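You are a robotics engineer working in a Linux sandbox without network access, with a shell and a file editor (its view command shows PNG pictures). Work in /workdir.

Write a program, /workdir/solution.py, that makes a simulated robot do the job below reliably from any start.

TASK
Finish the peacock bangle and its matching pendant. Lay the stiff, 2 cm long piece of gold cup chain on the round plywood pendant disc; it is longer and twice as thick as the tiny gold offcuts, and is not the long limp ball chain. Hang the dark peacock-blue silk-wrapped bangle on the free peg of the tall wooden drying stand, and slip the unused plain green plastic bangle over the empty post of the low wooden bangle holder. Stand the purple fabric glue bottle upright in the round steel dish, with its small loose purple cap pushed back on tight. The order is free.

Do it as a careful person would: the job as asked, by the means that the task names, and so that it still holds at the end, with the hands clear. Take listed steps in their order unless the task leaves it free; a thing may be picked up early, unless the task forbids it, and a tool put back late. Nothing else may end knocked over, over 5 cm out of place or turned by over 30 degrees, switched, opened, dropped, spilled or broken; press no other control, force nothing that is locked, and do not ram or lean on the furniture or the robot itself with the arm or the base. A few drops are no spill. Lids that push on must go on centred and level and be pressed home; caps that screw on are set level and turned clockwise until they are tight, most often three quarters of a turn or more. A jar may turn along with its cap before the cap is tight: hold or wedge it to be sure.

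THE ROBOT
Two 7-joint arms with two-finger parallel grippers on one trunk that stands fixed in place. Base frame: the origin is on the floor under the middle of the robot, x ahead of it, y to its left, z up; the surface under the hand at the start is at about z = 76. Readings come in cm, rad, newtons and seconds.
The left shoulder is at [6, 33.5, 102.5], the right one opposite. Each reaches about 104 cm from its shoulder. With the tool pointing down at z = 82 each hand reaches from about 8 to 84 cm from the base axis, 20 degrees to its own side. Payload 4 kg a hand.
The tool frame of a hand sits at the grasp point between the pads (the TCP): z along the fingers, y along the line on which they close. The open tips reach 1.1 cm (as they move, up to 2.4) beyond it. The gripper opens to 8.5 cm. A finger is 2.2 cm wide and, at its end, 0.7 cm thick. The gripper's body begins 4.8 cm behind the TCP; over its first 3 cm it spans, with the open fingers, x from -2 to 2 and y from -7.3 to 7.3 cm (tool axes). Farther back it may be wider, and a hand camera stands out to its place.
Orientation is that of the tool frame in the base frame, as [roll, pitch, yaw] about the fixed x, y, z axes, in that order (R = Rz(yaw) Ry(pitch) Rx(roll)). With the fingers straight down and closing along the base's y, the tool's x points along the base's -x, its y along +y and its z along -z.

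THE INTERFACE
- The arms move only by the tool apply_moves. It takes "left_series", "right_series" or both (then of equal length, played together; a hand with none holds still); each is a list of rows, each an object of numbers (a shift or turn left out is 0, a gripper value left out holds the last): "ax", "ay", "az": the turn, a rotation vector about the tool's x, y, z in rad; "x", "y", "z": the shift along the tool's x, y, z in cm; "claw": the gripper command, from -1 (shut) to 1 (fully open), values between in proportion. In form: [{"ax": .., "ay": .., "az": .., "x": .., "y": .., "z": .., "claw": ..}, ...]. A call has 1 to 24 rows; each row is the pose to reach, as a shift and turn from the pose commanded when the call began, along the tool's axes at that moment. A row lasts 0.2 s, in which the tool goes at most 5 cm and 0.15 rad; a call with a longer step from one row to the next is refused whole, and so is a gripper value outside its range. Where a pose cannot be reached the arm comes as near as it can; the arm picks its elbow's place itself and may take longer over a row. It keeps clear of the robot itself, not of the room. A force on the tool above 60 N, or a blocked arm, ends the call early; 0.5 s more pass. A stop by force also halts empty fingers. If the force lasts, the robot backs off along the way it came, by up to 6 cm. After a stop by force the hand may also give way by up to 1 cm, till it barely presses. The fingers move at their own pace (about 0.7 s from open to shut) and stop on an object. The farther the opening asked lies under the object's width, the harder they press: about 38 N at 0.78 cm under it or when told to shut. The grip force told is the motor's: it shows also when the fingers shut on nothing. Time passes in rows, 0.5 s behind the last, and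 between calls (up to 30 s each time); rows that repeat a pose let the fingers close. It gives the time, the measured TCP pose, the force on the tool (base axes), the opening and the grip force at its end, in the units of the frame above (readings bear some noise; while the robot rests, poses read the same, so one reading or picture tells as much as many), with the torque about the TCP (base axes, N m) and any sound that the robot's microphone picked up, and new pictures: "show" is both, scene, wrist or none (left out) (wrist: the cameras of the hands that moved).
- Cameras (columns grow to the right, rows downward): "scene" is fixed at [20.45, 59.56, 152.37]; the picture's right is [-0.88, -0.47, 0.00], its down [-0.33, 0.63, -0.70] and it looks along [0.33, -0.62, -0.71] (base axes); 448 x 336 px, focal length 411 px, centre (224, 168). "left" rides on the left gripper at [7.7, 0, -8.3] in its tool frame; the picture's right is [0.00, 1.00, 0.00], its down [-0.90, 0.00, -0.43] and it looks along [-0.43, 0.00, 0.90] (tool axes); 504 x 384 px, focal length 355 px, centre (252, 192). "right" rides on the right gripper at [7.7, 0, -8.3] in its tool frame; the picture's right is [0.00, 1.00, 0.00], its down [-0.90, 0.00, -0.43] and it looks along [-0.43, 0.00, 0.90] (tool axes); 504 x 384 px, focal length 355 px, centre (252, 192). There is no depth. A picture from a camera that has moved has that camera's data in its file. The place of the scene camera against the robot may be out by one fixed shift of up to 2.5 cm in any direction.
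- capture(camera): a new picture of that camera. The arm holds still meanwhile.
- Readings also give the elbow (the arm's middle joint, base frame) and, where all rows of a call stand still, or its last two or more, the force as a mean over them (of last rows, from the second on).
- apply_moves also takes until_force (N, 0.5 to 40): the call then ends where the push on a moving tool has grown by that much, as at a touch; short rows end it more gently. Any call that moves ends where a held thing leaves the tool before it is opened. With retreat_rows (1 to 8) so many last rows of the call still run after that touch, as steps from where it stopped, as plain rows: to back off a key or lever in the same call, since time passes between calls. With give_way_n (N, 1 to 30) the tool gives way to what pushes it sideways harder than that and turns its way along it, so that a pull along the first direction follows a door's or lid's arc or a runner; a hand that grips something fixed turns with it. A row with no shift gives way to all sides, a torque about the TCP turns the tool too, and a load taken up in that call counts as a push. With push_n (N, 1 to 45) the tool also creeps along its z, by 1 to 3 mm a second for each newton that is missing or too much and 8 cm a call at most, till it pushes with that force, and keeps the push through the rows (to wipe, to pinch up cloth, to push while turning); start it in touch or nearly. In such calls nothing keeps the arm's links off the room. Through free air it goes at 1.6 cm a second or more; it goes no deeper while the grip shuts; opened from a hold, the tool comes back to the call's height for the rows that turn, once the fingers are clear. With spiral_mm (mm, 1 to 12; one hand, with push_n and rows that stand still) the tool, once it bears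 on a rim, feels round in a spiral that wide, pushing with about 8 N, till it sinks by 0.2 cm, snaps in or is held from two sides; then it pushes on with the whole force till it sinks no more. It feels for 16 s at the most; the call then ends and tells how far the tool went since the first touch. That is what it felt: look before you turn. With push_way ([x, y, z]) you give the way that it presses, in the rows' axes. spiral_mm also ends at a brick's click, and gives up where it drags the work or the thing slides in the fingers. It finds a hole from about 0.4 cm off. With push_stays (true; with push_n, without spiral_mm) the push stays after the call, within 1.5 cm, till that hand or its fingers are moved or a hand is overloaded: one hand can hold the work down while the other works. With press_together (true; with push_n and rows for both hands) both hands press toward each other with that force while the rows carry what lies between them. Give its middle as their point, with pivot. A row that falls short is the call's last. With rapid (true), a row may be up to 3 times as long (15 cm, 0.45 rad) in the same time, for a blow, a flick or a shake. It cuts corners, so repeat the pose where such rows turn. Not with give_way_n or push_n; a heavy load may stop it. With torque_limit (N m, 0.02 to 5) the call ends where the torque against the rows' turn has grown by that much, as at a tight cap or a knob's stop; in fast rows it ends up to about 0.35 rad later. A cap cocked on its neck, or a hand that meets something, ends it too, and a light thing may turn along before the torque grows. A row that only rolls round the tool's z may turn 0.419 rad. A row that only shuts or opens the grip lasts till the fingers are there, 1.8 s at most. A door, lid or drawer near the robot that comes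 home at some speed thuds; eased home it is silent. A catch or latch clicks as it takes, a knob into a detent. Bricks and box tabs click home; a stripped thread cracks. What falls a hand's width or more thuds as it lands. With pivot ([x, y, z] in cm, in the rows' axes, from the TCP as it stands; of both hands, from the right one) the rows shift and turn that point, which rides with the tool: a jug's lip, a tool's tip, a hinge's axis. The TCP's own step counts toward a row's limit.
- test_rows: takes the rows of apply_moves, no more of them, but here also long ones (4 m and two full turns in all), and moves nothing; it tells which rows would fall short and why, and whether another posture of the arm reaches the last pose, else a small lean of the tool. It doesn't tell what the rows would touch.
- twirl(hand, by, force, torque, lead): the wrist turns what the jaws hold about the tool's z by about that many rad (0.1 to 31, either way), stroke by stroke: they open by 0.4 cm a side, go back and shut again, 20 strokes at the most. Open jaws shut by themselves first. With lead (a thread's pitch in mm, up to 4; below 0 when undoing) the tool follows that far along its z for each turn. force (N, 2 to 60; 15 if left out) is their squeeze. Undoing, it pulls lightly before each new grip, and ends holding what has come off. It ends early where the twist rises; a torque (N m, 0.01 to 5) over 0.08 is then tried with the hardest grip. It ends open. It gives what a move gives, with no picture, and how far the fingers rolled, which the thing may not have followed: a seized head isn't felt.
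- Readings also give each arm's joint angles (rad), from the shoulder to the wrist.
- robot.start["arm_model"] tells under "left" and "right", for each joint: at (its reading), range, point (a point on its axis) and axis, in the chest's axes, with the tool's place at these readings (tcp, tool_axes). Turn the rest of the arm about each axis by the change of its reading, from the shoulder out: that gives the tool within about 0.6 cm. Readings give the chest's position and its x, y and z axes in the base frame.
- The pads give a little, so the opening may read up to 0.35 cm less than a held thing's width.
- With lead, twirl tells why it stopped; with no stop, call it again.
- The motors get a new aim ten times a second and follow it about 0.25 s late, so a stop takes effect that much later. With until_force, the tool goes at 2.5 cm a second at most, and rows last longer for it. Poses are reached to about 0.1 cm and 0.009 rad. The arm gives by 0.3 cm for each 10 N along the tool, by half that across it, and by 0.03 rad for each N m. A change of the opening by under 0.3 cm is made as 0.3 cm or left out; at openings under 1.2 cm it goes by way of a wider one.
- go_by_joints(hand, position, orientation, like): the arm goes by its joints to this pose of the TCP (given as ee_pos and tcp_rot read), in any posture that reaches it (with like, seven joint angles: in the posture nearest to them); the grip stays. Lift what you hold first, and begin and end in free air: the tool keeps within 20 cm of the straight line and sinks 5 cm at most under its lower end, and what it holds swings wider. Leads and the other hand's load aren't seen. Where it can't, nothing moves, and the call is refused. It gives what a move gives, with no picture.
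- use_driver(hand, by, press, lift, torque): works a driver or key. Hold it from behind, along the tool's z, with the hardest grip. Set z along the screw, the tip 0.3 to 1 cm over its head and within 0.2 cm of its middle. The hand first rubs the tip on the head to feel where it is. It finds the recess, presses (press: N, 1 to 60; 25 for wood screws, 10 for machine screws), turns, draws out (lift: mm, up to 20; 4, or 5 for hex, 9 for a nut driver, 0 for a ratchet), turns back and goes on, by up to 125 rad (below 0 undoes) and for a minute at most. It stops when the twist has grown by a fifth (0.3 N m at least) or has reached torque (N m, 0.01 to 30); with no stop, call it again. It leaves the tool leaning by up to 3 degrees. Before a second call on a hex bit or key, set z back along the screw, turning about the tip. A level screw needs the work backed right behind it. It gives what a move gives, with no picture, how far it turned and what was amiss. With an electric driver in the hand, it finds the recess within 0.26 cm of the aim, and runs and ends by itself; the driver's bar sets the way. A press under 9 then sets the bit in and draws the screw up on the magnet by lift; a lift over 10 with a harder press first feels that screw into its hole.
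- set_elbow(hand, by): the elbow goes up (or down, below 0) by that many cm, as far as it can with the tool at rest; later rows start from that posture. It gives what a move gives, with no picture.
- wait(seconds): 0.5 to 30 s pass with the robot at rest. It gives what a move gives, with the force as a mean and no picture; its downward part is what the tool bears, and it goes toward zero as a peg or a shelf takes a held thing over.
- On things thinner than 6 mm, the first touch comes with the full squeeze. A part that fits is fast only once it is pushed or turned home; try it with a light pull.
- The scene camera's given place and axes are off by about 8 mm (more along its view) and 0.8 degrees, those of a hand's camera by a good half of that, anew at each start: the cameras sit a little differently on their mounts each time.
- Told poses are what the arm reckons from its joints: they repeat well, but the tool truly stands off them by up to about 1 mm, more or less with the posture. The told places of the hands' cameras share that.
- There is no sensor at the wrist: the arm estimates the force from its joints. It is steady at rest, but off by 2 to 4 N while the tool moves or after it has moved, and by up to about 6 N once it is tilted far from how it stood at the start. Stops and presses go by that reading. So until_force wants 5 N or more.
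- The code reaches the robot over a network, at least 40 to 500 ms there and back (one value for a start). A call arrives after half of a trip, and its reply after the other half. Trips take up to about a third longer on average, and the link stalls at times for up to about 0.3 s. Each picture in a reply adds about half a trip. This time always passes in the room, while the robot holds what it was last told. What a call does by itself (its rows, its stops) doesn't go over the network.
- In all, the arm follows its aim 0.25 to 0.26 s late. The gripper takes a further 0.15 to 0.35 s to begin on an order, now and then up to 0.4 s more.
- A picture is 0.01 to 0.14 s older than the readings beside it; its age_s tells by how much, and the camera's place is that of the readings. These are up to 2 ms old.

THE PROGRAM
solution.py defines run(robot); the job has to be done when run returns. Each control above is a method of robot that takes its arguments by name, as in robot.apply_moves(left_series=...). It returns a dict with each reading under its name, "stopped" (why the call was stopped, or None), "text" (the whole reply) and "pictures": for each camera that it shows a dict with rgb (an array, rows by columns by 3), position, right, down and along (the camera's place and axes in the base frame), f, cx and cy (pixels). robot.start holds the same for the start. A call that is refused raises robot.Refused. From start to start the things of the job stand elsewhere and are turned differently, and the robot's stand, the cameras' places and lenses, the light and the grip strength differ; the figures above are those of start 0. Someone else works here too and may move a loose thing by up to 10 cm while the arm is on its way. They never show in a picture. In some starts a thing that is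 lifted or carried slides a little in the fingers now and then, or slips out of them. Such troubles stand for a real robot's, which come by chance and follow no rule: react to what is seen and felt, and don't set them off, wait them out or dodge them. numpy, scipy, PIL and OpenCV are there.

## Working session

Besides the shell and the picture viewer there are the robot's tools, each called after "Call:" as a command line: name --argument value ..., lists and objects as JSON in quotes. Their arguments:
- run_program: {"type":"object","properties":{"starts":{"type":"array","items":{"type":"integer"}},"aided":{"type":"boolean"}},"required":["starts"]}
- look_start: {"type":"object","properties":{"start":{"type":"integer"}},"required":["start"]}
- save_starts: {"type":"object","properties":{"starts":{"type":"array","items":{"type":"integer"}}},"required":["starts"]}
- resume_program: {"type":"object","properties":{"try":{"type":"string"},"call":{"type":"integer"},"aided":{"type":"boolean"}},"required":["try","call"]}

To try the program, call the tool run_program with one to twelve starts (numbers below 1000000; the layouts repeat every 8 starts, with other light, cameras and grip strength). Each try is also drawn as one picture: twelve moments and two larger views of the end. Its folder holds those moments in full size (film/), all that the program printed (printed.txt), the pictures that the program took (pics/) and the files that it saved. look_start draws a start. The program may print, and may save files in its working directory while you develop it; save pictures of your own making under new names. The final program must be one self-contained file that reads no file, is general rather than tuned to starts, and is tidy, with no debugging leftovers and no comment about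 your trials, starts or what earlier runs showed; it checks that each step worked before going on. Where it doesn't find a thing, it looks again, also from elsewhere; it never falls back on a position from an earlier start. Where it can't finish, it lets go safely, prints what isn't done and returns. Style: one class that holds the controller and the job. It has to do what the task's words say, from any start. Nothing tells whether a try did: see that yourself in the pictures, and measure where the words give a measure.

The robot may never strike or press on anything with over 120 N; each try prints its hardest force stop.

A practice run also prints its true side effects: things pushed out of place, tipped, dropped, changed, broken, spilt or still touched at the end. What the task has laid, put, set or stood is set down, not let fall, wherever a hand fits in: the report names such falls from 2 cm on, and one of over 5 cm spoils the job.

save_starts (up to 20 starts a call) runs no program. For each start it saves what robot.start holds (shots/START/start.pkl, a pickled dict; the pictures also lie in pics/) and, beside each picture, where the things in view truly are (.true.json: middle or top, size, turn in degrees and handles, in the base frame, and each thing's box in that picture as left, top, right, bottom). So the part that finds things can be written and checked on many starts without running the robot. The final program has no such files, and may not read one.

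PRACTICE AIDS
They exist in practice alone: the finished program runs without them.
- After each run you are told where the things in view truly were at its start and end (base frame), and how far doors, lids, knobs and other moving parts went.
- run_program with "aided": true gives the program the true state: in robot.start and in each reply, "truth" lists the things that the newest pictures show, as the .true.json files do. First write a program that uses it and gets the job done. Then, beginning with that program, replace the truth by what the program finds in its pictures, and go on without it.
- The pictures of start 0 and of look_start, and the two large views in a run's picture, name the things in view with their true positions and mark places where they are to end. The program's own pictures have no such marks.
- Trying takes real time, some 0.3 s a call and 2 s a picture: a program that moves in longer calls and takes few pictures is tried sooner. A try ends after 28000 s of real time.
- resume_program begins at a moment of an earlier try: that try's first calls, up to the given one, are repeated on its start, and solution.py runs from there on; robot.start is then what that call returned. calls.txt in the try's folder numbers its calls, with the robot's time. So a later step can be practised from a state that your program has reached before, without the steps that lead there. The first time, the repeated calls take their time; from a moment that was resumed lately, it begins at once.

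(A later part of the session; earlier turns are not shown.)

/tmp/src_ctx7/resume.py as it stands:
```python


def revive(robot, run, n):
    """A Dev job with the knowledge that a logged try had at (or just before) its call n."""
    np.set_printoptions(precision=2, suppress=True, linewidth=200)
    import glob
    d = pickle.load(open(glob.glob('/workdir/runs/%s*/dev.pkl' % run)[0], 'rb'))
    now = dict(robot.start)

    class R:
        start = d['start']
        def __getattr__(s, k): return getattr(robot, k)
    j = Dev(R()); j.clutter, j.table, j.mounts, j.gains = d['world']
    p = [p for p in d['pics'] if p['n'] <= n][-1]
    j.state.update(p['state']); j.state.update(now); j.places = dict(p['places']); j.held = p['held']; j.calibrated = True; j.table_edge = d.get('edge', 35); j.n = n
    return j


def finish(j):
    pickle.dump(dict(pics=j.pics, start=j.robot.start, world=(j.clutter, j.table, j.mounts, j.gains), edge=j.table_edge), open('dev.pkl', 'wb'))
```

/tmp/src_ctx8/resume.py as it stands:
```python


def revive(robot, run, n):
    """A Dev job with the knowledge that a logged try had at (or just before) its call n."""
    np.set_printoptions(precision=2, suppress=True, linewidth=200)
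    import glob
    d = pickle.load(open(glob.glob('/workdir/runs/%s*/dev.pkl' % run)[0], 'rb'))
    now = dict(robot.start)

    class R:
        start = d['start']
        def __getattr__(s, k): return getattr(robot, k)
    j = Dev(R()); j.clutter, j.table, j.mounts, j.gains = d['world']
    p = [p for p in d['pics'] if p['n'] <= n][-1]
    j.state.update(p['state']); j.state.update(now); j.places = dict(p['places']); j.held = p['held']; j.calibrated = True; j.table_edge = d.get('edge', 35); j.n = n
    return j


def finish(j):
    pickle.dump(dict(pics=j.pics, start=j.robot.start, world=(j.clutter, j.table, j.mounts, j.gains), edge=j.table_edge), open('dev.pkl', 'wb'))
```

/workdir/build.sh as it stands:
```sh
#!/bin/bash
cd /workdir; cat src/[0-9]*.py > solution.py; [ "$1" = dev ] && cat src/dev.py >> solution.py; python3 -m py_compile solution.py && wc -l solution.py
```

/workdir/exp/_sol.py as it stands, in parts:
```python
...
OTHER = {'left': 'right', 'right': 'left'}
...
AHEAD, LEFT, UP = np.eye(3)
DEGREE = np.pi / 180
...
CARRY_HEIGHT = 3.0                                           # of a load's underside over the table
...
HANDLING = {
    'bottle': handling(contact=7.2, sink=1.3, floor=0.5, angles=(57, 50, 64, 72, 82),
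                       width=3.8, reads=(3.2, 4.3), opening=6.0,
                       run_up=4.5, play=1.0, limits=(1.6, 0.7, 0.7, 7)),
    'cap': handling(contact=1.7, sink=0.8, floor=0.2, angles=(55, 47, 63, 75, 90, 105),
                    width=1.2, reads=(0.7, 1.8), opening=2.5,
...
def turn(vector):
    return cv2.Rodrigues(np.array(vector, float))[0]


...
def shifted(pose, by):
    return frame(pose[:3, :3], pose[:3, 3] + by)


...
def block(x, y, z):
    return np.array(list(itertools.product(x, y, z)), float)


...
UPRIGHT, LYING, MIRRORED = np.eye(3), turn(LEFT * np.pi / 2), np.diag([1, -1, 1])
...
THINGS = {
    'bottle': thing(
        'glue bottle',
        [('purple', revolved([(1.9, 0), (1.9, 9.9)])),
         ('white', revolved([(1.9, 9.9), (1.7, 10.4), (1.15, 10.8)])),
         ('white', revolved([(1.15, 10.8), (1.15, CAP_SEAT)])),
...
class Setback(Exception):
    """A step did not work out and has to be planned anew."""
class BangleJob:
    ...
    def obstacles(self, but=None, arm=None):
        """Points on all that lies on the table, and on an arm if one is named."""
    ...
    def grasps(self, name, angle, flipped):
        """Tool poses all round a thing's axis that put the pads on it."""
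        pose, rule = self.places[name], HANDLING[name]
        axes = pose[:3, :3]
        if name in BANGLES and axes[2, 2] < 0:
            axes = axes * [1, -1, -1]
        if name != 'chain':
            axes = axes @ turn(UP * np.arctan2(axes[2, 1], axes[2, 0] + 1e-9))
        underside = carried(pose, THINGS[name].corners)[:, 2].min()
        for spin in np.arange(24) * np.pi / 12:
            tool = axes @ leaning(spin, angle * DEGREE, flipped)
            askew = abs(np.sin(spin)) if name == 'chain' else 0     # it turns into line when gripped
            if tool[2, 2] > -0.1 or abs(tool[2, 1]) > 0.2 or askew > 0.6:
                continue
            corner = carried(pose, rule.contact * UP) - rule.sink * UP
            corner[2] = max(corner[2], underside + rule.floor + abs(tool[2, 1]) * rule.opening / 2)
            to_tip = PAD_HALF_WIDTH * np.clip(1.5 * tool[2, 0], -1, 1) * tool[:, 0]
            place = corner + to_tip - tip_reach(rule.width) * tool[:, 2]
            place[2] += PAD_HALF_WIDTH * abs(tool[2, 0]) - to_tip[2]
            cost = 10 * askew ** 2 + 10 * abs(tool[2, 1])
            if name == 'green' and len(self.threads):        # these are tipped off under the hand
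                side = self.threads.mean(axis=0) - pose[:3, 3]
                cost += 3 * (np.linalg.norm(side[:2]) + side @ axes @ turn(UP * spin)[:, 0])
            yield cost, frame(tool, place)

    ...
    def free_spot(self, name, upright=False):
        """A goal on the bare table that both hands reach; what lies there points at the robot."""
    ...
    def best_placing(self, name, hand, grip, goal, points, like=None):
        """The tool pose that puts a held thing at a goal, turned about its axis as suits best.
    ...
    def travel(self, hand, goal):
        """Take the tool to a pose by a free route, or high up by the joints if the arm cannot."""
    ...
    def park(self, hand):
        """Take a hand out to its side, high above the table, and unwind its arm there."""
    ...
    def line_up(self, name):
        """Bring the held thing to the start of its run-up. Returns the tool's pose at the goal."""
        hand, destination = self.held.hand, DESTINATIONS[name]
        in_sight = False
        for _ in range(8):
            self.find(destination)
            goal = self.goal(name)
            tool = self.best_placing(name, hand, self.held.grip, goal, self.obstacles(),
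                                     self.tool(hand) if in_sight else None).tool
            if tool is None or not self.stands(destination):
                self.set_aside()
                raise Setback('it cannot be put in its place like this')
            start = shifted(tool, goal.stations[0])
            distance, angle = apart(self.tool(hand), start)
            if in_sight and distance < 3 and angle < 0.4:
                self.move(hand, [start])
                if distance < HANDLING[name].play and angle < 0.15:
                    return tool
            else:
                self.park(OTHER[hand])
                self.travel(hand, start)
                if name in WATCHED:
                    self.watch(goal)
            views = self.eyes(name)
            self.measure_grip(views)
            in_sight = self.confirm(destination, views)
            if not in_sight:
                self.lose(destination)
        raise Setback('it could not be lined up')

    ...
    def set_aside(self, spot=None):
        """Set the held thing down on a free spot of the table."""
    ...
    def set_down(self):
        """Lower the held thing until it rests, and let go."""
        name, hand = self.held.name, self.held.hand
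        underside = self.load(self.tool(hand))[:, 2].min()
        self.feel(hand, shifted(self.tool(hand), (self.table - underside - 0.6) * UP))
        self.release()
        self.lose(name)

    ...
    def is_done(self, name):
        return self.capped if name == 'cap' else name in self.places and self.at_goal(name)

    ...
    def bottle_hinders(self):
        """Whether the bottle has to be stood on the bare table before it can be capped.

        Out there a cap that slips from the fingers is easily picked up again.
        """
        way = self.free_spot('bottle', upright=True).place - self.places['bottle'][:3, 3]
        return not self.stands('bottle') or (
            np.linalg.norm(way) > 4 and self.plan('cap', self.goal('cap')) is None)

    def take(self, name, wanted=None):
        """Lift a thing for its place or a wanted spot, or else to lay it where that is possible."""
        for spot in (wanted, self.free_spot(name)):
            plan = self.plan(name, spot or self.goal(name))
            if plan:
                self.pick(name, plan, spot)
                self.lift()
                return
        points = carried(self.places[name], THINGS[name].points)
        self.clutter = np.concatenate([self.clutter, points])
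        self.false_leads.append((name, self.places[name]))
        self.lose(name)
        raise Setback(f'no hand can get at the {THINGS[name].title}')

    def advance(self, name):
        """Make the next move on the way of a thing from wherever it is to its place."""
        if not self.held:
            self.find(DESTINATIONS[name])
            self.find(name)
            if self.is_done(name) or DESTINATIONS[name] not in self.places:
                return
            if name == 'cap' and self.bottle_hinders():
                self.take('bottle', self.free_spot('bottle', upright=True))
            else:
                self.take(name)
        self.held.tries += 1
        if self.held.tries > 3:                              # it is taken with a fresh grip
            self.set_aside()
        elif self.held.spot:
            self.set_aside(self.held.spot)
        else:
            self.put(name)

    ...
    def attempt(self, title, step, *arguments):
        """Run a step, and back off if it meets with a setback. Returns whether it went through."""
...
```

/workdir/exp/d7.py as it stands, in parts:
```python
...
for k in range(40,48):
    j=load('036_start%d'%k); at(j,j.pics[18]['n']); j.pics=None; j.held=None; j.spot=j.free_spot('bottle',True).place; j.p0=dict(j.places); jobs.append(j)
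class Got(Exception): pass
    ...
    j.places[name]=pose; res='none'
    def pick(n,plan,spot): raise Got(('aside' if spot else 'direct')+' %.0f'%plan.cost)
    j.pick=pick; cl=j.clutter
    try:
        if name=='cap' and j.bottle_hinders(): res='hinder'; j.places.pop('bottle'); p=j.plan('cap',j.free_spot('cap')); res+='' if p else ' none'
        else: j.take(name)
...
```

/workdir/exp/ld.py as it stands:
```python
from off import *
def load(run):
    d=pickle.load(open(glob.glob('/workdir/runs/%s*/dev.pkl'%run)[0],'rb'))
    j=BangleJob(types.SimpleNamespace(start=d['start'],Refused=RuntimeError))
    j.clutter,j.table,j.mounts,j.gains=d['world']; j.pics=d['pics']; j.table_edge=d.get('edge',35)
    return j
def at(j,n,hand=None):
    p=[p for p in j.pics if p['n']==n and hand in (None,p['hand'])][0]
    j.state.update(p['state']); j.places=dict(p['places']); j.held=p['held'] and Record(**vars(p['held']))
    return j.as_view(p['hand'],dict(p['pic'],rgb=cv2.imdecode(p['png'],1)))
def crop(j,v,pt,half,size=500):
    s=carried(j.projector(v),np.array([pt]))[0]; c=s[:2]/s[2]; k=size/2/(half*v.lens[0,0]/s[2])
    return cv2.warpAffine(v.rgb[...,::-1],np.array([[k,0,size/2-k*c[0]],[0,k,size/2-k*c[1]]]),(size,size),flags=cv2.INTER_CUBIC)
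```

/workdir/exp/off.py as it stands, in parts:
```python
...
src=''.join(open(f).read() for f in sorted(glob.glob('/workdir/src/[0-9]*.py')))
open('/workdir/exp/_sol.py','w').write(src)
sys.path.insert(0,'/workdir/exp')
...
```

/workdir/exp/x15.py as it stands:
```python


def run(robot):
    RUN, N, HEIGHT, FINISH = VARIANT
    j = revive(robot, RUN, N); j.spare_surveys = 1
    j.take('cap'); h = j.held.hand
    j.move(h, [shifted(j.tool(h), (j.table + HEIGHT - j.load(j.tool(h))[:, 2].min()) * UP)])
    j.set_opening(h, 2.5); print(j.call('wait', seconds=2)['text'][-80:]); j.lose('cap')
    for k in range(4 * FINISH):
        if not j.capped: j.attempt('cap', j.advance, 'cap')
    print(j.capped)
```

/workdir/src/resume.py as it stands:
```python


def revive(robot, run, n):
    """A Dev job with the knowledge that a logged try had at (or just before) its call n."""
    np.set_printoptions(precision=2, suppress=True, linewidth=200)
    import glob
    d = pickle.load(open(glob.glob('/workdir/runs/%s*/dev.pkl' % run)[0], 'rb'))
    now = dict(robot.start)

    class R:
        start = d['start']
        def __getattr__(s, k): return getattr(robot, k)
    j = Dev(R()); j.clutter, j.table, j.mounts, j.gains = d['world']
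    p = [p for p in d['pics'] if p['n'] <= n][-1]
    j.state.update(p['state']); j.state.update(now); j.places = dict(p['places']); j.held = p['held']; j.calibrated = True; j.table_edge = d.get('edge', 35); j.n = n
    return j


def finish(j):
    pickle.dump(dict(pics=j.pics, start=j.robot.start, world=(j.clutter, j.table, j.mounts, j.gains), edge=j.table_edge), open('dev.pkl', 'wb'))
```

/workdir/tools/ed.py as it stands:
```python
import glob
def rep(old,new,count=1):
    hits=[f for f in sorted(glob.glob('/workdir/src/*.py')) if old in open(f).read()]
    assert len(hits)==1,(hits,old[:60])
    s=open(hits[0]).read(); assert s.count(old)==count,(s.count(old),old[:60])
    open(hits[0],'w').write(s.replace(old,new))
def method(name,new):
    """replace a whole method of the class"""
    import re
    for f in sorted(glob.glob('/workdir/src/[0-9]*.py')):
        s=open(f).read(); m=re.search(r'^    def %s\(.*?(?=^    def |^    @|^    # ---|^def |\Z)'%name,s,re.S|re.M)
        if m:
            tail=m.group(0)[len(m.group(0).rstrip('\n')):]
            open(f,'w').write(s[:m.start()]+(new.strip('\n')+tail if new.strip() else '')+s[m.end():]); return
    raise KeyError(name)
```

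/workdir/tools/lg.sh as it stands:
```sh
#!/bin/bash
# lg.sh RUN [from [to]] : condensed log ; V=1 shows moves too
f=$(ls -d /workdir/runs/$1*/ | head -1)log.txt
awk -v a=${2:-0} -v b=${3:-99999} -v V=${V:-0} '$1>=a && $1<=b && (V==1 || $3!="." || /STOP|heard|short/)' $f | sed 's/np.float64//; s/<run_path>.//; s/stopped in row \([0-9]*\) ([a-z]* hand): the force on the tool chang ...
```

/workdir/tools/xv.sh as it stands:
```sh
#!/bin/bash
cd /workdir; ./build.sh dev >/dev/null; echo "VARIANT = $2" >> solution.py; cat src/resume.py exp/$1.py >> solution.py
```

```bash
cd /workdir; cat > /tmp/e5.py <<'E'
import sys; sys.path.insert(0,'tools')
from ed import *
rep("angles=(57, 50, 64, 72, 82),","angles=(57, 50, 64, 72, 82, 95, 110, 125),")
rep("angles=(55, 47, 63, 75, 90, 105),","angles=(55, 47, 63, 75, 90, 105, 120),")
rep("abs(tool[2, 1]) > 0.2 or","abs(tool[2, 1]) > 0.27 or")
method('free_spot','''    def free_spots(self, name, upright=False):
        """Goals on the bare table that both hands reach; what lies there points towards them."""
        points = self.obstacles(but=name)[:, :2]
        spots = block(np.arange(48, 72, 2), np.arange(-14, 15, 2), [self.table])
        room = np.array([np.linalg.norm(points - spot[:2], axis=1).min() for spot in spots])
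        room = np.minimum(room, 0.6 * (spots[:, 0] - self.table_edge))
        spot = spots[np.argmax(np.minimum(room, 10) - 0.1 * np.hypot(*(spots[:, :2] - [58, 0]).T))]
        rest, lift = (UPRIGHT, 0) if upright else THINGS[name].rests[0]
        headings = (0,) if rest is UPRIGHT else (180, 110, -110)
        return [Record(place=spot + lift * UP - axis * [1, 1, 0] * THINGS[name].middle[2],
                       axis=axis, way=-UP, stations=[CARRY_HEIGHT * UP, UP])
                for axis in (turn(UP * heading * DEGREE) @ rest[:, 2] for heading in headings)]
''')
method('set_aside','''    def set_aside(self):
        """Set the held thing down on a free spot of the table."""
        name, hand = self.held.name, self.held.hand
        for spot in filter(None, [self.held.spot] + self.free_spots(name)):
            tool = self.best_placing(name, hand, self.held.grip, spot, self.obstacles()).tool
            if tool is not None:
                self.park(OTHER[hand])
                self.travel(hand, shifted(tool, spot.stations[0]))
                self.set_down()
                return
        raise Setback('there is no place to set it down')
''')
rep("self.free_spot('bottle', upright=True).place","self.free_spots('bottle', upright=True)[0].place")
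rep("self.take('bottle', self.free_spot('bottle', upright=True))","self.take('bottle', *self.free_spots('bottle', upright=True))")
rep("for spot in (wanted, self.free_spot(name)):","for spot in [wanted] + self.free_spots(name):")
rep("""        if self.held.tries > 3:                              # it is taken with a fresh grip
            self.set_aside()
        elif self.held.spot:
            self.set_aside(self.held.spot)
""","""        if self.held.spot or self.held.tries > 3:            # it is then taken with a fresh grip
            self.set_aside()
""")
E
python3 /tmp/e5.py; cd exp; sed -i "s/j.free_spot('bottle',True).place/j.free_spots('bottle',True)[0].place/; s/p=j.plan('cap',j.free_spot('cap'))/p=any(j.plan('cap',s) for s in j.free_spots('cap'))/" d7.py; timeout 560 python3 d7.py bottle 1 60 > /tmp/o1 & timeout 560 python3 d7.py cap 1 60 > /tmp/o2; wait; cat /tmp/o1 /tmp/o2
```

```text
bottle Counter({'direct': 55, 'aside!': 3, 'direct!': 1, 'aside': 1}) 87sTraceback (most recent call last):
  File "/workdir/exp/d7.py", line 6, in <module>
    j=load('036_start%d'%k); at(j,j.pics[18]['n']); j.pics=None; j.held=None; j.spot=j.free_spots('bottle',True)[0].place; j.p0=dict(j.places); jobs.append(j)
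  File "/workdir/exp/ld.py", line 4, in load
    j=BangleJob(types.SimpleNamespace(start=d['start'],Refused=RuntimeError))
      ^^^^^^^^^
NameError: name 'BangleJob' is not defined
```

```bash
cd /workdir/exp; sed -i "s/^open('\/workdir\/exp\/_sol.py','w').write(src)/if open('\/workdir\/exp\/_sol.py').read()!=src: open('\/workdir\/exp\/_sol.py','w').write(src)/" off.py; python3 -c "import off"; sed -i "s/    def pick(n,plan,spot): raise Got/    def pick(n,plan,spot):\n        if len(sys.argv)>4 and abs(yaw)<1.3: print(carried(pose,THINGS[name].middle)[:2].round(0),'yaw%.0f'%np.degrees(yaw),plan.hand[0],'%.1f'%plan.cost,'ang %.0f'%np.degrees(np.arccos(-plan.grasp[:3,2]@pose[:3,2])),'ty %.2f'%plan.grasp[2,1],bool(spot))\n        raise Got/" d7.py; timeout 560 python3 d7.py bottle 2 70 v > /tmp/o1 & timeout 560 python3 d7.py cap 1 80 > /tmp/o2; wait; cat /tmp/o1 /tmp/o2
```

```text
[ 81. -21.] yaw-73 r 5.6 ang 72 ty -0.26 False
none 44 [80. -6.] yaw 34 gap 0.2
[65.  3.] yaw-65 r 1.2 ang 57 ty 0.00 False
[69.  2.] yaw8 l 6.0 ang 82 ty 0.26 False
[ 81. -22.] yaw-71 r 5.8 ang 72 ty -0.26 False
[73. -6.] yaw41 l 8.7 ang 82 ty 0.26 False
[64.  0.] yaw62 l 1.2 ang 57 ty 0.00 False
[ 78. -15.] yaw-53 r 7.8 ang 82 ty -0.26 False
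[ 73. -18.] yaw-70 r 3.6 ang 57 ty -0.26 False
[70.  4.] yaw43 l 4.6 ang 72 ty 0.26 False
none 45 [ 86. -11.] yaw -68 gap 1.0
[77. -7.] yaw6 r 9.0 ang 95 ty -0.26 True
[70. -4.] yaw68 r 5.7 ang 82 ty 0.26 False
[85. -3.] yaw44 r 8.6 ang 125 ty 0.00 True
[65.  5.] yaw26 l 3.2 ang 82 ty 0.00 False
[76.  6.] yaw56 l 5.4 ang 82 ty 0.26 False
[72.  7.] yaw61 l 3.4 ang 57 ty 0.26 False
[63.  3.] yaw37 l 2.8 ang 72 ty 0.00 False
[75.  8.] yaw59 l 4.6 ang 72 ty 0.26 False
[80. -6.] yaw17 r 9.5 ang 110 ty 0.00 True
[83.  8.] yaw33 l 20.4 ang 110 ty -0.26 True
bottle Counter({'direct': 63, 'aside!': 4, 'none': 2, 'direct!': 1}) 92s
cap Counter({'direct': 61, 'hinder': 13, 'direct!': 5, 'aside': 1}) 184s
```

```bash
cd /workdir; tools/xv.sh x14 "('043_start53',152,2,0,3)"
```

```text
(no output)
```

Call:
resume_program --try "runs/043_start53" --call 152

```text
start 53: the program ran to its end; ended at 490 s after 84 calls; force stops 0; side effects: none; picture: runs/050_start53/film.png
truly, at the start (base frame, cm): gold cup chain middle [76.3, 29.7, 76.2], turned 6.0 degrees; plywood pendant disc middle [50.1, 22.2, 76.1], turned -3.0 degrees; peacock silk bangle middle [80.1, 19.2, 76.6], turned -90.0 degrees; drying peg top [55.0, -25.5, 92.7], turned -90.0 degrees; plastic bangle middle [78.5, -0.4, 76.6], turned -90.0 degrees; front bangle post top [52.4, 36.0, 77.4], turned -90.0 degrees; fabric glue bottle middle [73.2, 5.3, 77.9], turned 94.0 degrees; steel dish middle [93.2, -8.5, 77.6], turned -83.0 degrees; beaded silk bangle middle [53.2, -14.5, 89.7], turned -90.0 degrees; beaded silk bangle middle [55.6, -14.5, 89.7], turned -90.0 degrees; beaded silk bangle middle [58.0, -14.5, 89.7], turned -90.0 degrees; plastic bangle middle [61.5, 36.1, 82.9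], turned -18.0 degrees; drying stand middle [56.0, -20.0, 84.7], turned -90.0 degrees; plastic bangle middle [61.7, 35.8, 81.7], turned -36.0 degrees; plastic bangle middle [61.6, 36.0, 80.5], turned -54.0 degrees; plastic bangle middle [61.4, 35.8, 79.3], turned -72.0 degrees
truly, at the end (base frame, cm): plywood pendant disc middle [50.1, 22.2, 76.1], turned -3.0 degrees; peacock silk bangle middle [80.1, 19.2, 76.6], turned -90.0 degrees; drying peg top [55.0, -25.5, 92.7], turned -90.0 degrees; plastic bangle middle [78.5, -0.4, 76.6], turned -90.0 degrees; front bangle post top [52.4, 36.0, 77.4], turned -90.0 degrees; fabric glue bottle middle [93.1, -8.8, 84.0], turned 166.0 degrees; steel dish middle [93.2, -8.5, 77.6], turned -83.0 degrees; glue cap middle [93.1, -8.8, 90.3], turned -120.0 degrees; silk thread spool middle [85.3, 3.0, 77.4], turned 166.0 degrees; silk thread spool middle [89.0, 5.1, 77.4], turned 165.0 degrees; teal thread end middle [88.7, 1.3, 76.1]; tweezers middle [73.5, -14.4, 76.4], turned -2.0 degrees; gold ball chain middle [77.3, 15.1, 76.1]; red stone strip middle [77.2, -22.8, 76.5], turned -81.0 degrees; oval stone middle [75.6, -23.0, 76.5], turned -57.0 degrees; lid middle [98.0, -23.5, 84.4], turned -90.0 degrees
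truly, parts that move: tweezer leg turns from 0 (shut) to 5 (open) degrees: -0 at the start, -0 to -0 on the way, -0 at the end
cap True {'cap': 0, 'bottle': 3}
bottle: dropped on purpose
bottle: the left hand fell short
bottle: the left hand fell short
bottle True {'cap': 0, 'bottle': 0}
capped True
```

```bash
cd /workdir; W=125 tools/lg.sh 050_start53 | grep "DROP\|PLAN\|== \(set_aside\|put\|pick\)\|SETBACK\|snap\|FIT bottle [\[t]\|REFUSED\|SEARCH\|thud" | cut -c1-125
```

```text
152 313 PLAN bottle ('right', (0.2))
152 313 == pick bottle
161 334 FIT bottle [66.09 2.1 83.27] ax [0. 0. 1.] d [0.06 0.01 0.] 0deg m0.94 v0.97 c0.06
164 340 FIT bottle [66.07 2.09 83.27] ax [0. 0. 1.] d [-0.01 -0.01 0.] 0deg m0.90 v0.97 c0.01
167 346 == put bottle
168 349 DROP bottle 0
169 350 . r 1 [64.87 1.77 88.07] hd15 t35 w5.95 g0.1 F [1 -1 0] q [0.5 0.7 -0.2 1.6 1. 0.4 -1.2] e134 heard: thud
171 354 SETBACK bottle dropped on purpose
188 388 FIT bottle [71.67 3.7 77.87] ax [0.96 0.26 0.] d [0. 0. 0.] 0deg m0.95 v0.94 c0.02
188 388 PLAN bottle ('left', (7.0))
188 388 == pick bottle
193 399 FIT bottle [71.68 3.7 77.87] ax [0.96 0.27 0.] d [0.01 -0. 0.] 0deg m0.95 v0.98 c0.01
196 405 FIT bottle [71.65 3.65 77.87] ax [0.96 0.28 0.] d [-0.03 -0.05 0.] 1deg m0.96 v0.85 c0.02
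199 410 == put bottle
200 412 SETBACK bottle the left hand fell short
201 414 == put bottle
202 415 SETBACK bottle the left hand fell short
203 417 == put bottle
214 444 FIT bottle turned [93.02 -8.39 88.67] ax [-0.01 0. 1.] d [0.14 -0. -0.07] 1deg m0.86 v0.75 c0.19
219 453 FIT bottle turned [93.15 -8.81 83.84] ax [0.01 -0. 1.] d [0.01 -0. -0.02] 1deg m0.95 v0.47 c0.12
224 459 FIT bottle [93.11 -8.73 83.97] ax [-0. -0. 1.] d [-0.08 0.09 0.] 0deg m0.95 v0.55 c0.18
224 459 FIT bottle [93.16 -8.72 83.9] ax [-0.01 -0. 1.] d [-0.04 0.1 -0.07] 0deg m0.94 v0.55 c0.19
236 489 FIT bottle [93.04 -8.72 83.97] ax [0. 0. 1.] d [-0.07 0.01 0.] 0deg m0.96 v0.46 c0.01
```

```bash
cd /workdir; cat >> exp/x15.py <<'E'
    for k in range(3 * (FINISH > 1)):
        if not j.is_done('bottle'): j.attempt('bottle', j.advance, 'bottle')
    print(j.is_done('bottle'))
E
sed -i "s/print(j.call('wait', seconds=2)\['text'\]\[-80:\])/j.call('wait', seconds=2)/" exp/x15.py; tools/xv.sh x15 "('043_start53',106,16.3,2)"
```

```text
(no output)
```

Call:
resume_program --try "runs/043_start53" --call 106

```text
start 53: the program ran to its end; ended at 443 s after 110 calls; force stops 0; side effects: none; picture: runs/051_start53/film.png
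truly, at the start (base frame, cm): gold cup chain middle [76.3, 29.7, 76.2], turned 6.0 degrees; plywood pendant disc middle [50.1, 22.2, 76.1], turned -3.0 degrees; peacock silk bangle middle [80.1, 19.2, 76.6], turned -90.0 degrees; drying peg top [55.0, -25.5, 92.7], turned -90.0 degrees; plastic bangle middle [78.5, -0.4, 76.6], turned -90.0 degrees; front bangle post top [52.4, 36.0, 77.4], turned -90.0 degrees; fabric glue bottle middle [73.2, 5.3, 77.9], turned 94.0 degrees; steel dish middle [93.2, -8.5, 77.6], turned -83.0 degrees; beaded silk bangle middle [53.2, -14.5, 89.7], turned -90.0 degrees; beaded silk bangle middle [55.6, -14.5, 89.7], turned -90.0 degrees; beaded silk bangle middle [58.0, -14.5, 89.7], turned -90.0 degrees; plastic bangle middle [61.5, 36.1, 82.9], turned -18.0 degrees; drying stand middle [56.0, -20.0, 84.7], turned -90.0 degrees; plastic bangle middle [61.7, 35.8, 81.7], turned -36.0 degrees; plastic bangle middle [61.6, 36.0, 80.5], turned -54.0 degrees; plastic bangle middle [61.4, 35.8, 79.3], turned -72.0 degrees
truly, at the end (base frame, cm): plywood pendant disc middle [50.1, 22.2, 76.1], turned -3.0 degrees; peacock silk bangle middle [80.1, 19.2, 76.6], turned -90.0 degrees; drying peg top [55.0, -25.5, 92.7], turned -90.0 degrees; front bangle post top [52.4, 36.0, 77.4], turned -90.0 degrees; fabric glue bottle middle [93.3, -8.6, 84.0], turned -179.0 degrees; steel dish middle [93.2, -8.5, 77.6], turned -83.0 degrees; glue cap middle [93.3, -8.6, 90.3], turned -102.0 degrees; silk thread spool middle [85.3, 3.0, 77.4], turned 166.0 degrees; thread scrap middle [82.8, 0.8, 76.0]; teal thread end middle [88.7, 1.3, 76.1]; silk thread spool middle [89.0, 5.1, 77.4], turned 165.0 degrees; silver thread end middle [84.2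, 10.3, 76.0]; tweezers middle [73.5, -14.4, 76.4], turned -2.0 degrees; tweezer leg middle [72.3, -15.0, 76.4], turned to -0.0 degrees (shut 0.0, open 5.0); lid middle [98.0, -23.5, 84.4], turned -90.0 degrees; gold ball chain middle [77.3, 15.1, 76.1]
truly, parts that move: tweezer leg turns from 0 (shut) to 5 (open) degrees: -0 at the start, -0 to -0 on the way, -0 at the end
True
True
```

```bash
cd /workdir; ./build.sh dev
```

```text
1706 solution.py
```

Call:
run_program --starts '[54,55,56,57,58,59,60,61]'

```text
start 54: the program ran to its end; ended at 628 s after 301 calls; force stops 0; side effects: none; picture: runs/052_start54/film.png
truly, at the start (base frame, cm): gold cup chain middle [48.1, -6.2, 76.2], turned -139.0 degrees; plywood pendant disc middle [53.5, 7.3, 76.1], turned -8.0 degrees; peacock silk bangle middle [80.1, 9.2, 76.6], turned -90.0 degrees; drying peg top [55.0, -35.5, 92.7], turned -90.0 degrees; plastic bangle middle [78.6, -10.4, 76.6], turned -90.0 degrees; front bangle post top [52.4, 26.0, 77.4], turned -90.0 degrees; fabric glue bottle middle [73.2, -4.7, 77.9], turned 94.0 degrees; steel dish middle [92.3, -22.5, 77.6], turned -47.0 degrees; beaded silk bangle middle [53.2, -24.5, 89.7], turned -90.0 degrees; beaded silk bangle middle [55.6, -24.5, 89.7], turned -90.0 degrees; beaded silk bangle middle [58.0, -24.5, 89.7], turned -90.0 degrees; plastic bangle middle [61.5, 26.1, 82.9], turned -18.0 degrees; plastic bangle middle [61.7, 25.9, 81.7], turned -36.0 degrees; drying stand middle [56.0, -30.0, 84.7], turned -90.0 degrees; plastic bangle middle [61.6, 26.1, 80.5], turned -54.0 degrees; bangle holder middle [57.0, 26.0, 80.6], turned -90.0 degrees
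truly, at the end (base frame, cm): plywood pendant disc middle [53.6, 7.3, 76.1], turned -8.0 degrees; peacock silk bangle middle [54.6, -35.5, 89.7], turned -91.0 degrees; drying peg top [55.0, -35.5, 92.7], turned -90.0 degrees; plastic bangle middle [52.1, 25.9, 78.0], turned -30.0 degrees; front bangle post top [52.4, 26.0, 77.4], turned -90.0 degrees; fabric glue bottle middle [92.2, -22.3, 84.0], turned -150.0 degrees; steel dish middle [92.3, -22.5, 77.6], turned -47.0 degrees; beaded silk bangle middle [53.2, -24.5, 89.7], turned -90.0 degrees; beaded silk bangle middle [55.6, -24.5, 89.7], turned -90.0 degrees; beaded silk bangle middle [58.0, -24.5, 89.7], turned -90.0 degrees; drying stand middle [56.0, -30.0, 84.7], turned -90.0 degrees
truly, parts that move: tweezer leg turns from 0 (shut) to 5 (open) degrees: -0 at the start, -0 to -0 on the way, -0 at the end; glue gun trigger turns from 0 (shut) to 22 (open) degrees: -0 at the start, -0 to -0 on the way, -0 at the end
The job is done.

start 55: the program ran to its end; ended at 679 s after 310 calls; force stops 0; side effects: none; picture: runs/052_start55/film.png
truly, at the start (base frame, cm): gold cup chain middle [40.8, 18.7, 76.2], turned -19.0 degrees; plywood pendant disc middle [32.8, 7.4, 76.1], turned 166.0 degrees; peacock silk bangle middle [70.1, 14.2, 76.6], turned -90.0 degrees; drying peg top [45.0, -30.5, 92.7], turned -90.0 degrees; plastic bangle middle [68.5, -5.4, 76.6], turned -90.0 degrees; front bangle post top [42.4, 31.0, 77.4], turned -90.0 degrees; fabric glue bottle middle [63.2, 0.3, 77.9], turned 94.0 degrees; steel dish middle [85.5, -13.6, 77.6], turned -102.0 degrees; beaded silk bangle middle [48.0, -19.5, 89.7], turned -90.0 degrees; beaded silk bangle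 middle [45.6, -19.5, 89.7], turned -90.0 degrees; beaded silk bangle middle [43.2, -19.5, 89.7], turned -90.0 degrees; drying stand middle [46.0, -25.0, 84.7], turned -90.0 degrees; plastic bangle middle [51.5, 31.1, 82.9], turned -18.0 degrees; plastic bangle middle [51.7, 30.8, 81.7], turned -36.0 degrees; tweezer leg middle [62.3, -20.0, 76.4], turned to -0.0 degrees (shut 0.0, open 5.0); tweezers middle [63.5, -19.4, 76.4], turned -2.0 degrees
truly, at the end (base frame, cm): gold cup chain middle [32.9, 7.6, 76.5], turned -45.0 degrees; plywood pendant disc middle [32.9, 7.5, 76.1], turned 166.0 degrees; peacock silk bangle middle [44.3, -30.5, 89.7], turned -91.0 degrees; drying peg top [45.0, -30.5, 92.7], turned -90.0 degrees; plastic bangle middle [42.1, 30.9, 78.0], turned -16.0 degrees; front bangle post top [42.4, 31.0, 77.4], turned -90.0 degrees; fabric glue bottle middle [85.5, -13.3, 84.0], turned -150.0 degrees; steel dish middle [85.5, -13.6, 77.6], turned -102.0 degrees; glue gun switch middle [68.0, -62.1, 79.1], slid to 0.0 (shut 0.0, open 0.8); silk strand middle [58.7, 45.1, 76.1]; glue gun trigger middle [70.0, -58.8, 77.6], turned to -0.0 degrees (shut 0.0, open 22.0); hot glue gun middle [68.9, -57.6, 77.6], turned -90.0 degrees; silicone mat middle [69.0, -59.0, 76.2], turned -90.0 degrees; plastic bangle middle [51.4, 31.0, 82.9], turned -18.0 degrees; kitchen scale middle [68.5, 72.5, 76.9], turned -90.0 degrees; glue stick middle [73.0, -65.0, 77.6], slid to 0.0 (shut 0.0, open 5.5)
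truly, parts that move: tweezer leg turns from 0 (shut) to 5 (open) degrees: -0 at the start, -0 to -0 on the way, -0 at the end; red stone drawer slides from 0 (shut) to 105 (open) mm: 0 at the start, 0 to 0 on the way, 0 at the end; gold trim drawer slides from 0 (shut) to 105 (open) mm: 0 at the start, 0 to 0 on the way, 0 at the end; glue gun trigger turns from 0 (shut) to 22 (open) degrees: -0 at the start, -0 to -0 on the way, -0 at the end; glue gun switch slides from 0 (shut) to 8 (open) mm: 0 at the start, 0 to 0 on the way, 0 at the end; glue stick slides from 0 (shut) to 55 (open) mm: 0 at the start, 0 to 0 on the way, 0 at the end
The job is done.

start 56: the program ran to its end; ended at 656 s after 318 calls; force stops 0; side effects: none; picture: runs/052_start56/film.png
truly, at the start (base frame, cm): gold cup chain middle [38.6, -6.3, 76.2], turned -48.0 degrees; plywood pendant disc middle [38.7, 14.1, 76.1], turned 116.0 degrees; peacock silk bangle middle [75.1, 9.2, 76.6], turned -90.0 degrees; drying peg top [50.0, -35.5, 92.7], turned -90.0 degrees; plastic bangle middle [73.5, -10.4, 76.6], turned -90.0 degrees; front bangle post top [47.4, 26.0, 77.4], turned -90.0 degrees; fabric glue bottle middle [68.2, -4.7, 77.9], turned 94.0 degrees; steel dish middle [91.0, -20.3, 77.6], turned 58.0 degrees; beaded silk bangle middle [48.2, -24.5, 89.7], turned -90.0 degrees; beaded silk bangle middle [50.6, -24.5, 89.7], turned -90.0 degrees; beaded silk bangle middle [53.0, -24.5, 89.7], turned -90.0 degrees; drying stand middle [51.0, -30.0, 84.7], turned -90.0 degrees; plastic bangle middle [56.5, 26.1, 82.9], turned -18.0 degrees; plastic bangle middle [56.7, 25.8, 81.7], turned -36.0 degrees; plastic bangle middle [56.6, 26.0, 80.5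], turned -54.0 degrees; plastic bangle middle [56.4, 25.8, 79.3], turned -72.0 degrees
truly, at the end (base frame, cm): gold cup chain middle [38.7, 14.0, 76.5], turned -30.0 degrees; plywood pendant disc middle [38.7, 14.1, 76.1], turned 116.0 degrees; peacock silk bangle middle [49.7, -35.5, 89.7], turned -86.0 degrees; drying peg top [50.0, -35.5, 92.7], turned -90.0 degrees; plastic bangle middle [47.2, 25.9, 78.0], turned -15.0 degrees; front bangle post top [47.4, 25.9, 77.4], turned -90.0 degrees; fabric glue bottle middle [90.9, -20.2, 84.0], turned -75.0 degrees; steel dish middle [91.0, -20.3, 77.6], turned 58.0 degrees; beaded silk bangle middle [50.6, -24.5, 89.7], turned -90.0 degrees; beaded silk bangle middle [48.2, -24.5, 89.7], turned -90.0 degrees; beaded silk bangle middle [53.0, -24.5, 89.7], turned -90.0 degrees; kitchen scale middle [73.5, 67.5, 76.9], turned -90.0 degrees; glue gun trigger middle [75.0, -63.8, 77.6], turned to -0.0 degrees (shut 0.0, open 22.0); silk strand middle [63.7, 40.1, 76.1]; silicone mat middle [74.0, -64.0, 76.2], turned -90.0 degrees; hot glue gun middle [73.9, -62.6, 77.6], turned -90.0 degrees
truly, parts that move: tweezer leg turns from 0 (shut) to 5 (open) degrees: -0 at the start, -0 to -0 on the way, -0 at the end; red stone drawer slides from 0 (shut) to 105 (open) mm: 0 at the start, 0 to 0 on the way, 0 at the end; glue gun trigger turns from 0 (shut) to 22 (open) degrees: -0 at the start, -0 to -0 on the way, -0 at the end
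glue cap: the fingers met something
The job is done.

start 57: the program ran to its end; ended at 636 s after 315 calls; force stops 0; side effects: none; picture: runs/052_start57/film.png
truly, at the start (base frame, cm): gold cup chain middle [68.7, 22.1, 76.2], turned 163.0 degrees; plywood pendant disc middle [45.3, 21.4, 76.1], turned -78.0 degrees; peacock silk bangle middle [75.1, 19.2, 76.6], turned -90.0 degrees; drying peg top [50.0, -25.5, 92.7], turned -90.0 degrees; plastic bangle middle [73.5, -0.4, 76.6], turned -90.0 degrees; front bangle post top [47.4, 36.0, 77.4], turned -90.0 degrees; fabric glue bottle middle [68.2, 5.3, 77.9], turned 94.0 degrees; steel dish middle [87.7, -12.9, 77.6], turned 57.0 degrees; beaded silk bangle middle [48.2, -14.5, 89.7], turned -90.0 degrees; beaded silk bangle middle [50.6, -14.5, 89.7], turned -90.0 degrees; beaded silk bangle middle [53.0, -14.5, 89.7], turned -90.0 degrees; drying stand middle [51.0, -20.0, 84.7], turned -90.0 degrees; plastic bangle middle [56.5, 36.1, 82.9], turned -18.0 degrees; plastic bangle middle [56.7, 35.8, 81.7], turned -36.0 degrees; plastic bangle middle [56.6, 36.0, 80.5], turned -54.0 degrees; glue cap middle [52.0, 6.0, 77.5], turned -90.0 degrees
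truly, at the end (base frame, cm): gold cup chain middle [45.1, 21.3, 76.5], turned 165.0 degrees; plywood pendant disc middle [45.3, 21.3, 76.1], turned -78.0 degrees; peacock silk bangle middle [49.6, -25.5, 89.7], turned -82.0 degrees; drying peg top [50.0, -25.5, 92.7], turned -90.0 degrees; plastic bangle middle [47.2, 35.8, 78.0], turned -30.0 degrees; front bangle post top [47.4, 36.0, 77.4], turned -90.0 degrees; fabric glue bottle middle [87.7, -13.3, 84.0], turned -139.0 degrees; steel dish middle [87.7, -12.9, 77.6], turned 57.0 degrees; plastic bangle middle [56.3, 36.0, 82.9], turned -18.0 degrees; plastic bangle middle [56.5, 35.8, 81.7], turned -36.0 degrees; silk strand middle [63.7, 50.1, 76.1]; plastic bangle middle [56.5, 36.0, 80.5], turned -54.0 degrees; glue gun switch middle [73.0, -57.1, 79.1], slid to 0.0 (shut 0.0, open 0.8); plastic bangle middle [56.4, 35.8, 79.3], turned -72.0 degrees; plastic bangle middle [56.5, 36.0, 78.1], turned -90.0 degrees; bangle holder middle [51.9, 36.0, 80.6], turned -90.0 degrees
truly, parts that move: glue gun trigger turns from 0 (shut) to 22 (open) degrees: -0 at the start, -0 to -0 on the way, -0 at the end; tweezer leg turns from 0 (shut) to 5 (open) degrees: -0 at the start, -0 to -0 on the way, -0 at the end; red stone drawer slides from 0 (shut) to 105 (open) mm: 0 at the start, 0 to 0 on the way, 0 at the end; gold trim drawer slides from 0 (shut) to 105 (open) mm: 0 at the start, 0 to 0 on the way, 0 at the end; glue gun switch slides from 0 (shut) to 8 (open) mm: 0 at the start, 0 to 0 on the way, 0 at the end
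cup chain: it slipped out of the fingers
The job is done.

start 58: the program ran to its end; ended at 673 s after 307 calls; force stops 0; side effects: none; picture: runs/052_start58/film.png
truly, at the start (base frame, cm): gold cup chain middle [47.8, -2.8, 76.2], turned 99.0 degrees; plywood pendant disc middle [45.4, 12.5, 76.1], turned -112.0 degrees; peacock silk bangle middle [80.1, 14.2, 76.6], turned -90.0 degrees; drying peg top [55.0, -30.5, 92.7], turned -90.0 degrees; plastic bangle middle [78.5, -5.4, 76.6], turned -90.0 degrees; front bangle post top [52.4, 31.0, 77.4], turned -90.0 degrees; fabric glue bottle middle [73.2, 0.3, 77.9], turned 94.0 degrees; steel dish middle [96.0, -11.2, 77.6], turned 163.0 degrees; beaded silk bangle middle [53.2, -19.5, 89.7], turned -90.0 degrees; beaded silk bangle middle [55.6, -19.5, 89.7], turned -90.0 degrees; beaded silk bangle middle [58.0, -19.5, 89.7], turned -90.0 degrees; drying stand middle [56.0, -25.0, 84.7], turned -90.0 degrees; glue cap middle [57.0, 1.0, 77.5], turned -90.0 degrees; plastic bangle middle [61.5, 31.1, 82.9], turned -18.0 degrees; tweezer leg middle [72.3, -20.0, 76.4], turned to -0.0 degrees (shut 0.0, open 5.0); tweezers middle [73.5, -19.4, 76.4], turned -2.0 degrees
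truly, at the end (base frame, cm): gold cup chain middle [45.4, 12.4, 76.5], turned 150.0 degrees; plywood pendant disc middle [45.4, 12.5, 76.1], turned -112.0 degrees
truly, parts that move: tweezer leg turns from 0 (shut) to 5 (open) degrees: -0 at the start, -0 to -0 on the way, -0 at the end
The job is done.

start 59: the program ran to its end; ended at 814 s after 414 calls; force stops 0; side effects: none; picture: runs/052_start59/film.png
truly, at the start (base frame, cm): gold cup chain middle [36.8, 11.5, 76.2], turned 170.0 degrees; plywood pendant disc middle [47.7, 13.9, 76.1], turned 152.0 degrees; peacock silk bangle middle [75.1, 14.2, 76.6], turned -90.0 degrees; drying peg top [50.0, -30.5, 92.7], turned -90.0 degrees; plastic bangle middle [73.5, -5.4, 76.6], turned -90.0 degrees; front bangle post top [47.4, 31.0, 77.4], turned -90.0 degrees; fabric glue bottle middle [68.2, 0.3, 77.9], turned 94.0 degrees; steel dish middle [91.4, -18.2, 77.6], turned 161.0 degrees; beaded silk bangle middle [48.2, -19.5, 89.7], turned -90.0 degrees; beaded silk bangle middle [50.6, -19.5, 89.7], turned -90.0 degrees; beaded silk bangle middle [53.0, -19.5, 89.7], turned -90.0 degrees; plastic bangle middle [56.5, 31.1, 82.9], turned -18.0 degrees; plastic bangle middle [56.7, 30.8, 81.7], turned -36.0 degrees; plastic bangle middle [56.6, 31.0, 80.5], turned -54.0 degrees; plastic bangle middle [56.4, 30.8, 79.3], turned -72.0 degrees; bangle holder middle [52.0, 31.0, 80.6], turned -90.0 degrees
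truly, at the end (base frame, cm): gold cup chain middle [47.7, 13.9, 76.5], turned 150.0 degrees; plywood pendant disc middle [47.7, 13.9, 76.1], turned 153.0 degrees; peacock silk bangle middle [49.4, -30.5, 89.7], turned -90.0 degrees; drying peg top [50.0, -30.5, 92.7], turned -90.0 degrees; plastic bangle middle [47.0, 30.9, 78.0], turned 0.0 degrees; front bangle post top [47.0, 31.0, 77.4], turned -89.0 degrees; fabric glue bottle middle [91.5, -18.4, 84.0], turned -135.0 degrees; steel dish middle [91.4, -18.2, 77.6], turned 161.0 degrees; glue gun switch middle [73.0, -62.1, 79.1], slid to 0.0 (shut 0.0, open 0.8); silk strand middle [63.7, 45.1, 76.1]; plastic bangle middle [56.1, 31.1, 82.8], turned -17.0 degrees; glue gun trigger middle [75.0, -58.8, 77.6], turned to -0.0 degrees (shut 0.0, open 22.0); plastic bangle middle [56.3, 30.9, 81.6], turned -35.0 degrees; hot glue gun middle [73.9, -57.6, 77.6], turned -90.0 degrees; silicone mat middle [74.0, -59.0, 76.2], turned -90.0 degrees; plastic bangle middle [56.1, 31.1, 80.4], turned -53.0 degrees
truly, parts that move: glue gun trigger turns from 0 (shut) to 22 (open) degrees: -0 at the start, -0 to -0 on the way, -0 at the end; tweezer leg turns from 0 (shut) to 5 (open) degrees: -0 at the start, -0 to -0 on the way, -0 at the end; red stone drawer slides from 0 (shut) to 105 (open) mm: 0 at the start, 0 to 0 on the way, 0 at the end; gold trim drawer slides from 0 (shut) to 105 (open) mm: 0 at the start, 0 to 0 on the way, 0 at the end; glue gun switch slides from 0 (shut) to 8 (open) mm: 0 at the start, 0 to 0 on the way, 0 at the end
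glue cap: it met something on its way in
glue cap: it met something on its way in
glue cap: it met something on its way in
green bangle: a thread hangs on it
The job is done.

start 60: the program ran to its end; ended at 622 s after 298 calls; force stops 0; side effects: thread wisp was pushed out of place; picture: runs/052_start60/film.png
truly, at the start (base frame, cm): gold cup chain middle [66.4, 5.7, 76.2], turned 51.0 degrees; plywood pendant disc middle [42.3, 8.9, 76.1], turned -38.0 degrees; peacock silk bangle middle [70.1, 14.2, 76.6], turned -90.0 degrees; drying peg top [45.0, -30.5, 92.7], turned -90.0 degrees; plastic bangle middle [68.6, -5.4, 76.6], turned -90.0 degrees; front bangle post top [42.4, 31.0, 77.4], turned -90.0 degrees; fabric glue bottle middle [63.2, 0.3, 77.9], turned 94.0 degrees; steel dish middle [81.4, -12.5, 77.6], turned -84.0 degrees; beaded silk bangle middle [43.2, -19.5, 89.7], turned -90.0 degrees; beaded silk bangle middle [45.6, -19.5, 89.7], turned -90.0 degrees; beaded silk bangle middle [48.0, -19.5, 89.7], turned -90.0 degrees; plastic bangle middle [51.5, 31.1, 82.9], turned -18.0 degrees; plastic bangle middle [51.7, 30.9, 81.7], turned -36.0 degrees; plastic bangle middle [51.6, 31.1, 80.5], turned -54.0 degrees; drying stand middle [46.0, -25.0, 84.7], turned -90.0 degrees; plastic bangle middle [51.4, 30.8, 79.3], turned -72.0 degrees
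truly, at the end (base frame, cm): gold cup chain middle [42.2, 8.8, 76.5], turned -30.0 degrees; plywood pendant disc middle [42.3, 8.8, 76.1], turned -38.0 degrees; peacock silk bangle middle [44.3, -30.3, 89.7], turned -89.0 degrees; drying peg top [45.0, -30.5, 92.7], turned -90.0 degrees; plastic bangle middle [42.2, 31.1, 78.0], turned -15.0 degrees; front bangle post top [42.4, 31.0, 77.4], turned -90.0 degrees; fabric glue bottle middle [81.6, -12.5, 84.0], turned -165.0 degrees; steel dish middle [81.4, -12.5, 77.6], turned -84.0 degrees; glue gun switch middle [68.0, -62.1, 79.1], slid to 0.0 (shut 0.0, open 0.8); silk strand middle [58.6, 45.1, 76.1]; glue gun trigger middle [70.0, -58.8, 77.6], turned to -0.0 degrees (shut 0.0, open 22.0); hot glue gun middle [68.9, -57.6, 77.6], turned -90.0 degrees; silicone mat middle [69.0, -59.0, 76.2], turned -90.0 degrees; plastic bangle middle [51.4, 31.0, 82.9], turned -18.0 degrees; kitchen scale middle [68.5, 72.5, 76.9], turned -90.0 degrees; glue stick middle [73.0, -65.0, 77.6], slid to 0.0 (shut 0.0, open 5.5)
truly, parts that move: glue gun trigger turns from 0 (shut) to 22 (open) degrees: -0 at the start, -0 to -0 on the way, -0 at the end; tweezer leg turns from 0 (shut) to 5 (open) degrees: -0 at the start, -0 to -0 on the way, -0 at the end; red stone drawer slides from 0 (shut) to 105 (open) mm: 0 at the start, 0 to 0 on the way, 0 at the end; gold trim drawer slides from 0 (shut) to 105 (open) mm: 0 at the start, 0 to 0 on the way, 0 at the end; glue gun switch slides from 0 (shut) to 8 (open) mm: 0 at the start, 0 to 0 on the way, 0 at the end; glue stick slides from 0 (shut) to 55 (open) mm: 0 at the start, 0 to 0 on the way, 0 at the end
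The job is done.

start 61: the program ran to its end; ended at 1118 s after 549 calls; force stops 0; side effects: bead dish was pushed out of place; picture: runs/052_start61/film.png
truly, at the start (base frame, cm): plywood pendant disc middle [50.1, 22.2, 76.1], turned -3.0 degrees; peacock silk bangle middle [80.1, 19.2, 76.6], turned -90.0 degrees; drying peg top [55.0, -25.5, 92.7], turned -90.0 degrees; plastic bangle middle [78.5, -0.4, 76.6], turned -90.0 degrees; front bangle post top [52.4, 36.0, 77.4], turned -90.0 degrees; fabric glue bottle middle [73.2, 5.3, 77.9], turned 94.0 degrees; steel dish middle [93.2, -8.5, 77.6], turned -83.0 degrees; beaded silk bangle middle [53.2, -14.5, 89.7], turned -90.0 degrees; beaded silk bangle middle [55.6, -14.5, 89.7], turned -90.0 degrees; beaded silk bangle middle [58.0, -14.5, 89.7], turned -90.0 degrees; drying stand middle [56.0, -20.0, 84.7], turned -90.0 degrees; plastic bangle middle [61.5, 36.1, 82.9], turned -18.0 degrees; glue cap middle [57.0, 6.0, 77.5], turned -90.0 degrees; plastic bangle middle [61.7, 35.8, 81.7], turned -36.0 degrees; plastic bangle middle [61.6, 36.0, 80.5], turned -54.0 degrees; bangle holder middle [57.0, 36.0, 80.6], turned -90.0 degrees
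truly, at the end (base frame, cm): plywood pendant disc middle [50.0, 22.5, 76.1], turned -2.0 degrees; peacock silk bangle middle [55.1, -25.5, 89.7], turned -89.0 degrees; drying peg top [55.0, -25.5, 92.7], turned -90.0 degrees; plastic bangle middle [52.4, 36.0, 78.0], turned -67.0 degrees; front bangle post top [52.4, 36.0, 77.4], turned -90.0 degrees; fabric glue bottle middle [98.9, -9.3, 84.0], turned -91.0 degrees; steel dish middle [99.2, -10.0, 77.6], turned -80.0 degrees; plastic bangle middle [61.4, 36.0, 82.9], turned -18.0 degrees; plastic bangle middle [61.6, 35.8, 81.7], turned -36.0 degrees; plastic bangle middle [61.5, 36.0, 80.5], turned -54.0 degrees; plastic bangle middle [61.4, 35.8, 79.3], turned -72.0 degrees; bangle holder middle [57.0, 36.0, 80.6], turned -90.0 degrees; plastic bangle middle [61.6, 36.0, 78.1], turned -90.0 degrees; glue gun switch middle [78.0, -57.1, 79.1], slid to 0.0 (shut 0.0, open 0.8)
truly, parts that move: tweezer leg turns from 0 (shut) to 5 (open) degrees: -0 at the start, -0 to -0 on the way, -0 at the end; glue gun switch slides from 0 (shut) to 8 (open) mm: 0 at the start, 0 to 0 on the way, 0 at the end; glue gun trigger turns from 0 (shut) to 22 (open) degrees: -0 at the start, -0 to -0 on the way, -0 at the end
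glue cap: the left hand fell short
glue cap: the left hand fell short
glue cap: the left hand fell short
glue cap: the left hand fell short
glue cap: the left hand fell short
glue cap: the left hand fell short
solution.py:1222: UserWarning: Gimbal lock detected. Setting third angle to zero since it is not possible to uniquely determine all angles.
  self.travel(hand, tool)
green bangle: it slipped out of the fingers
cup chain: it slipped out of the fingers
The job is done.
```

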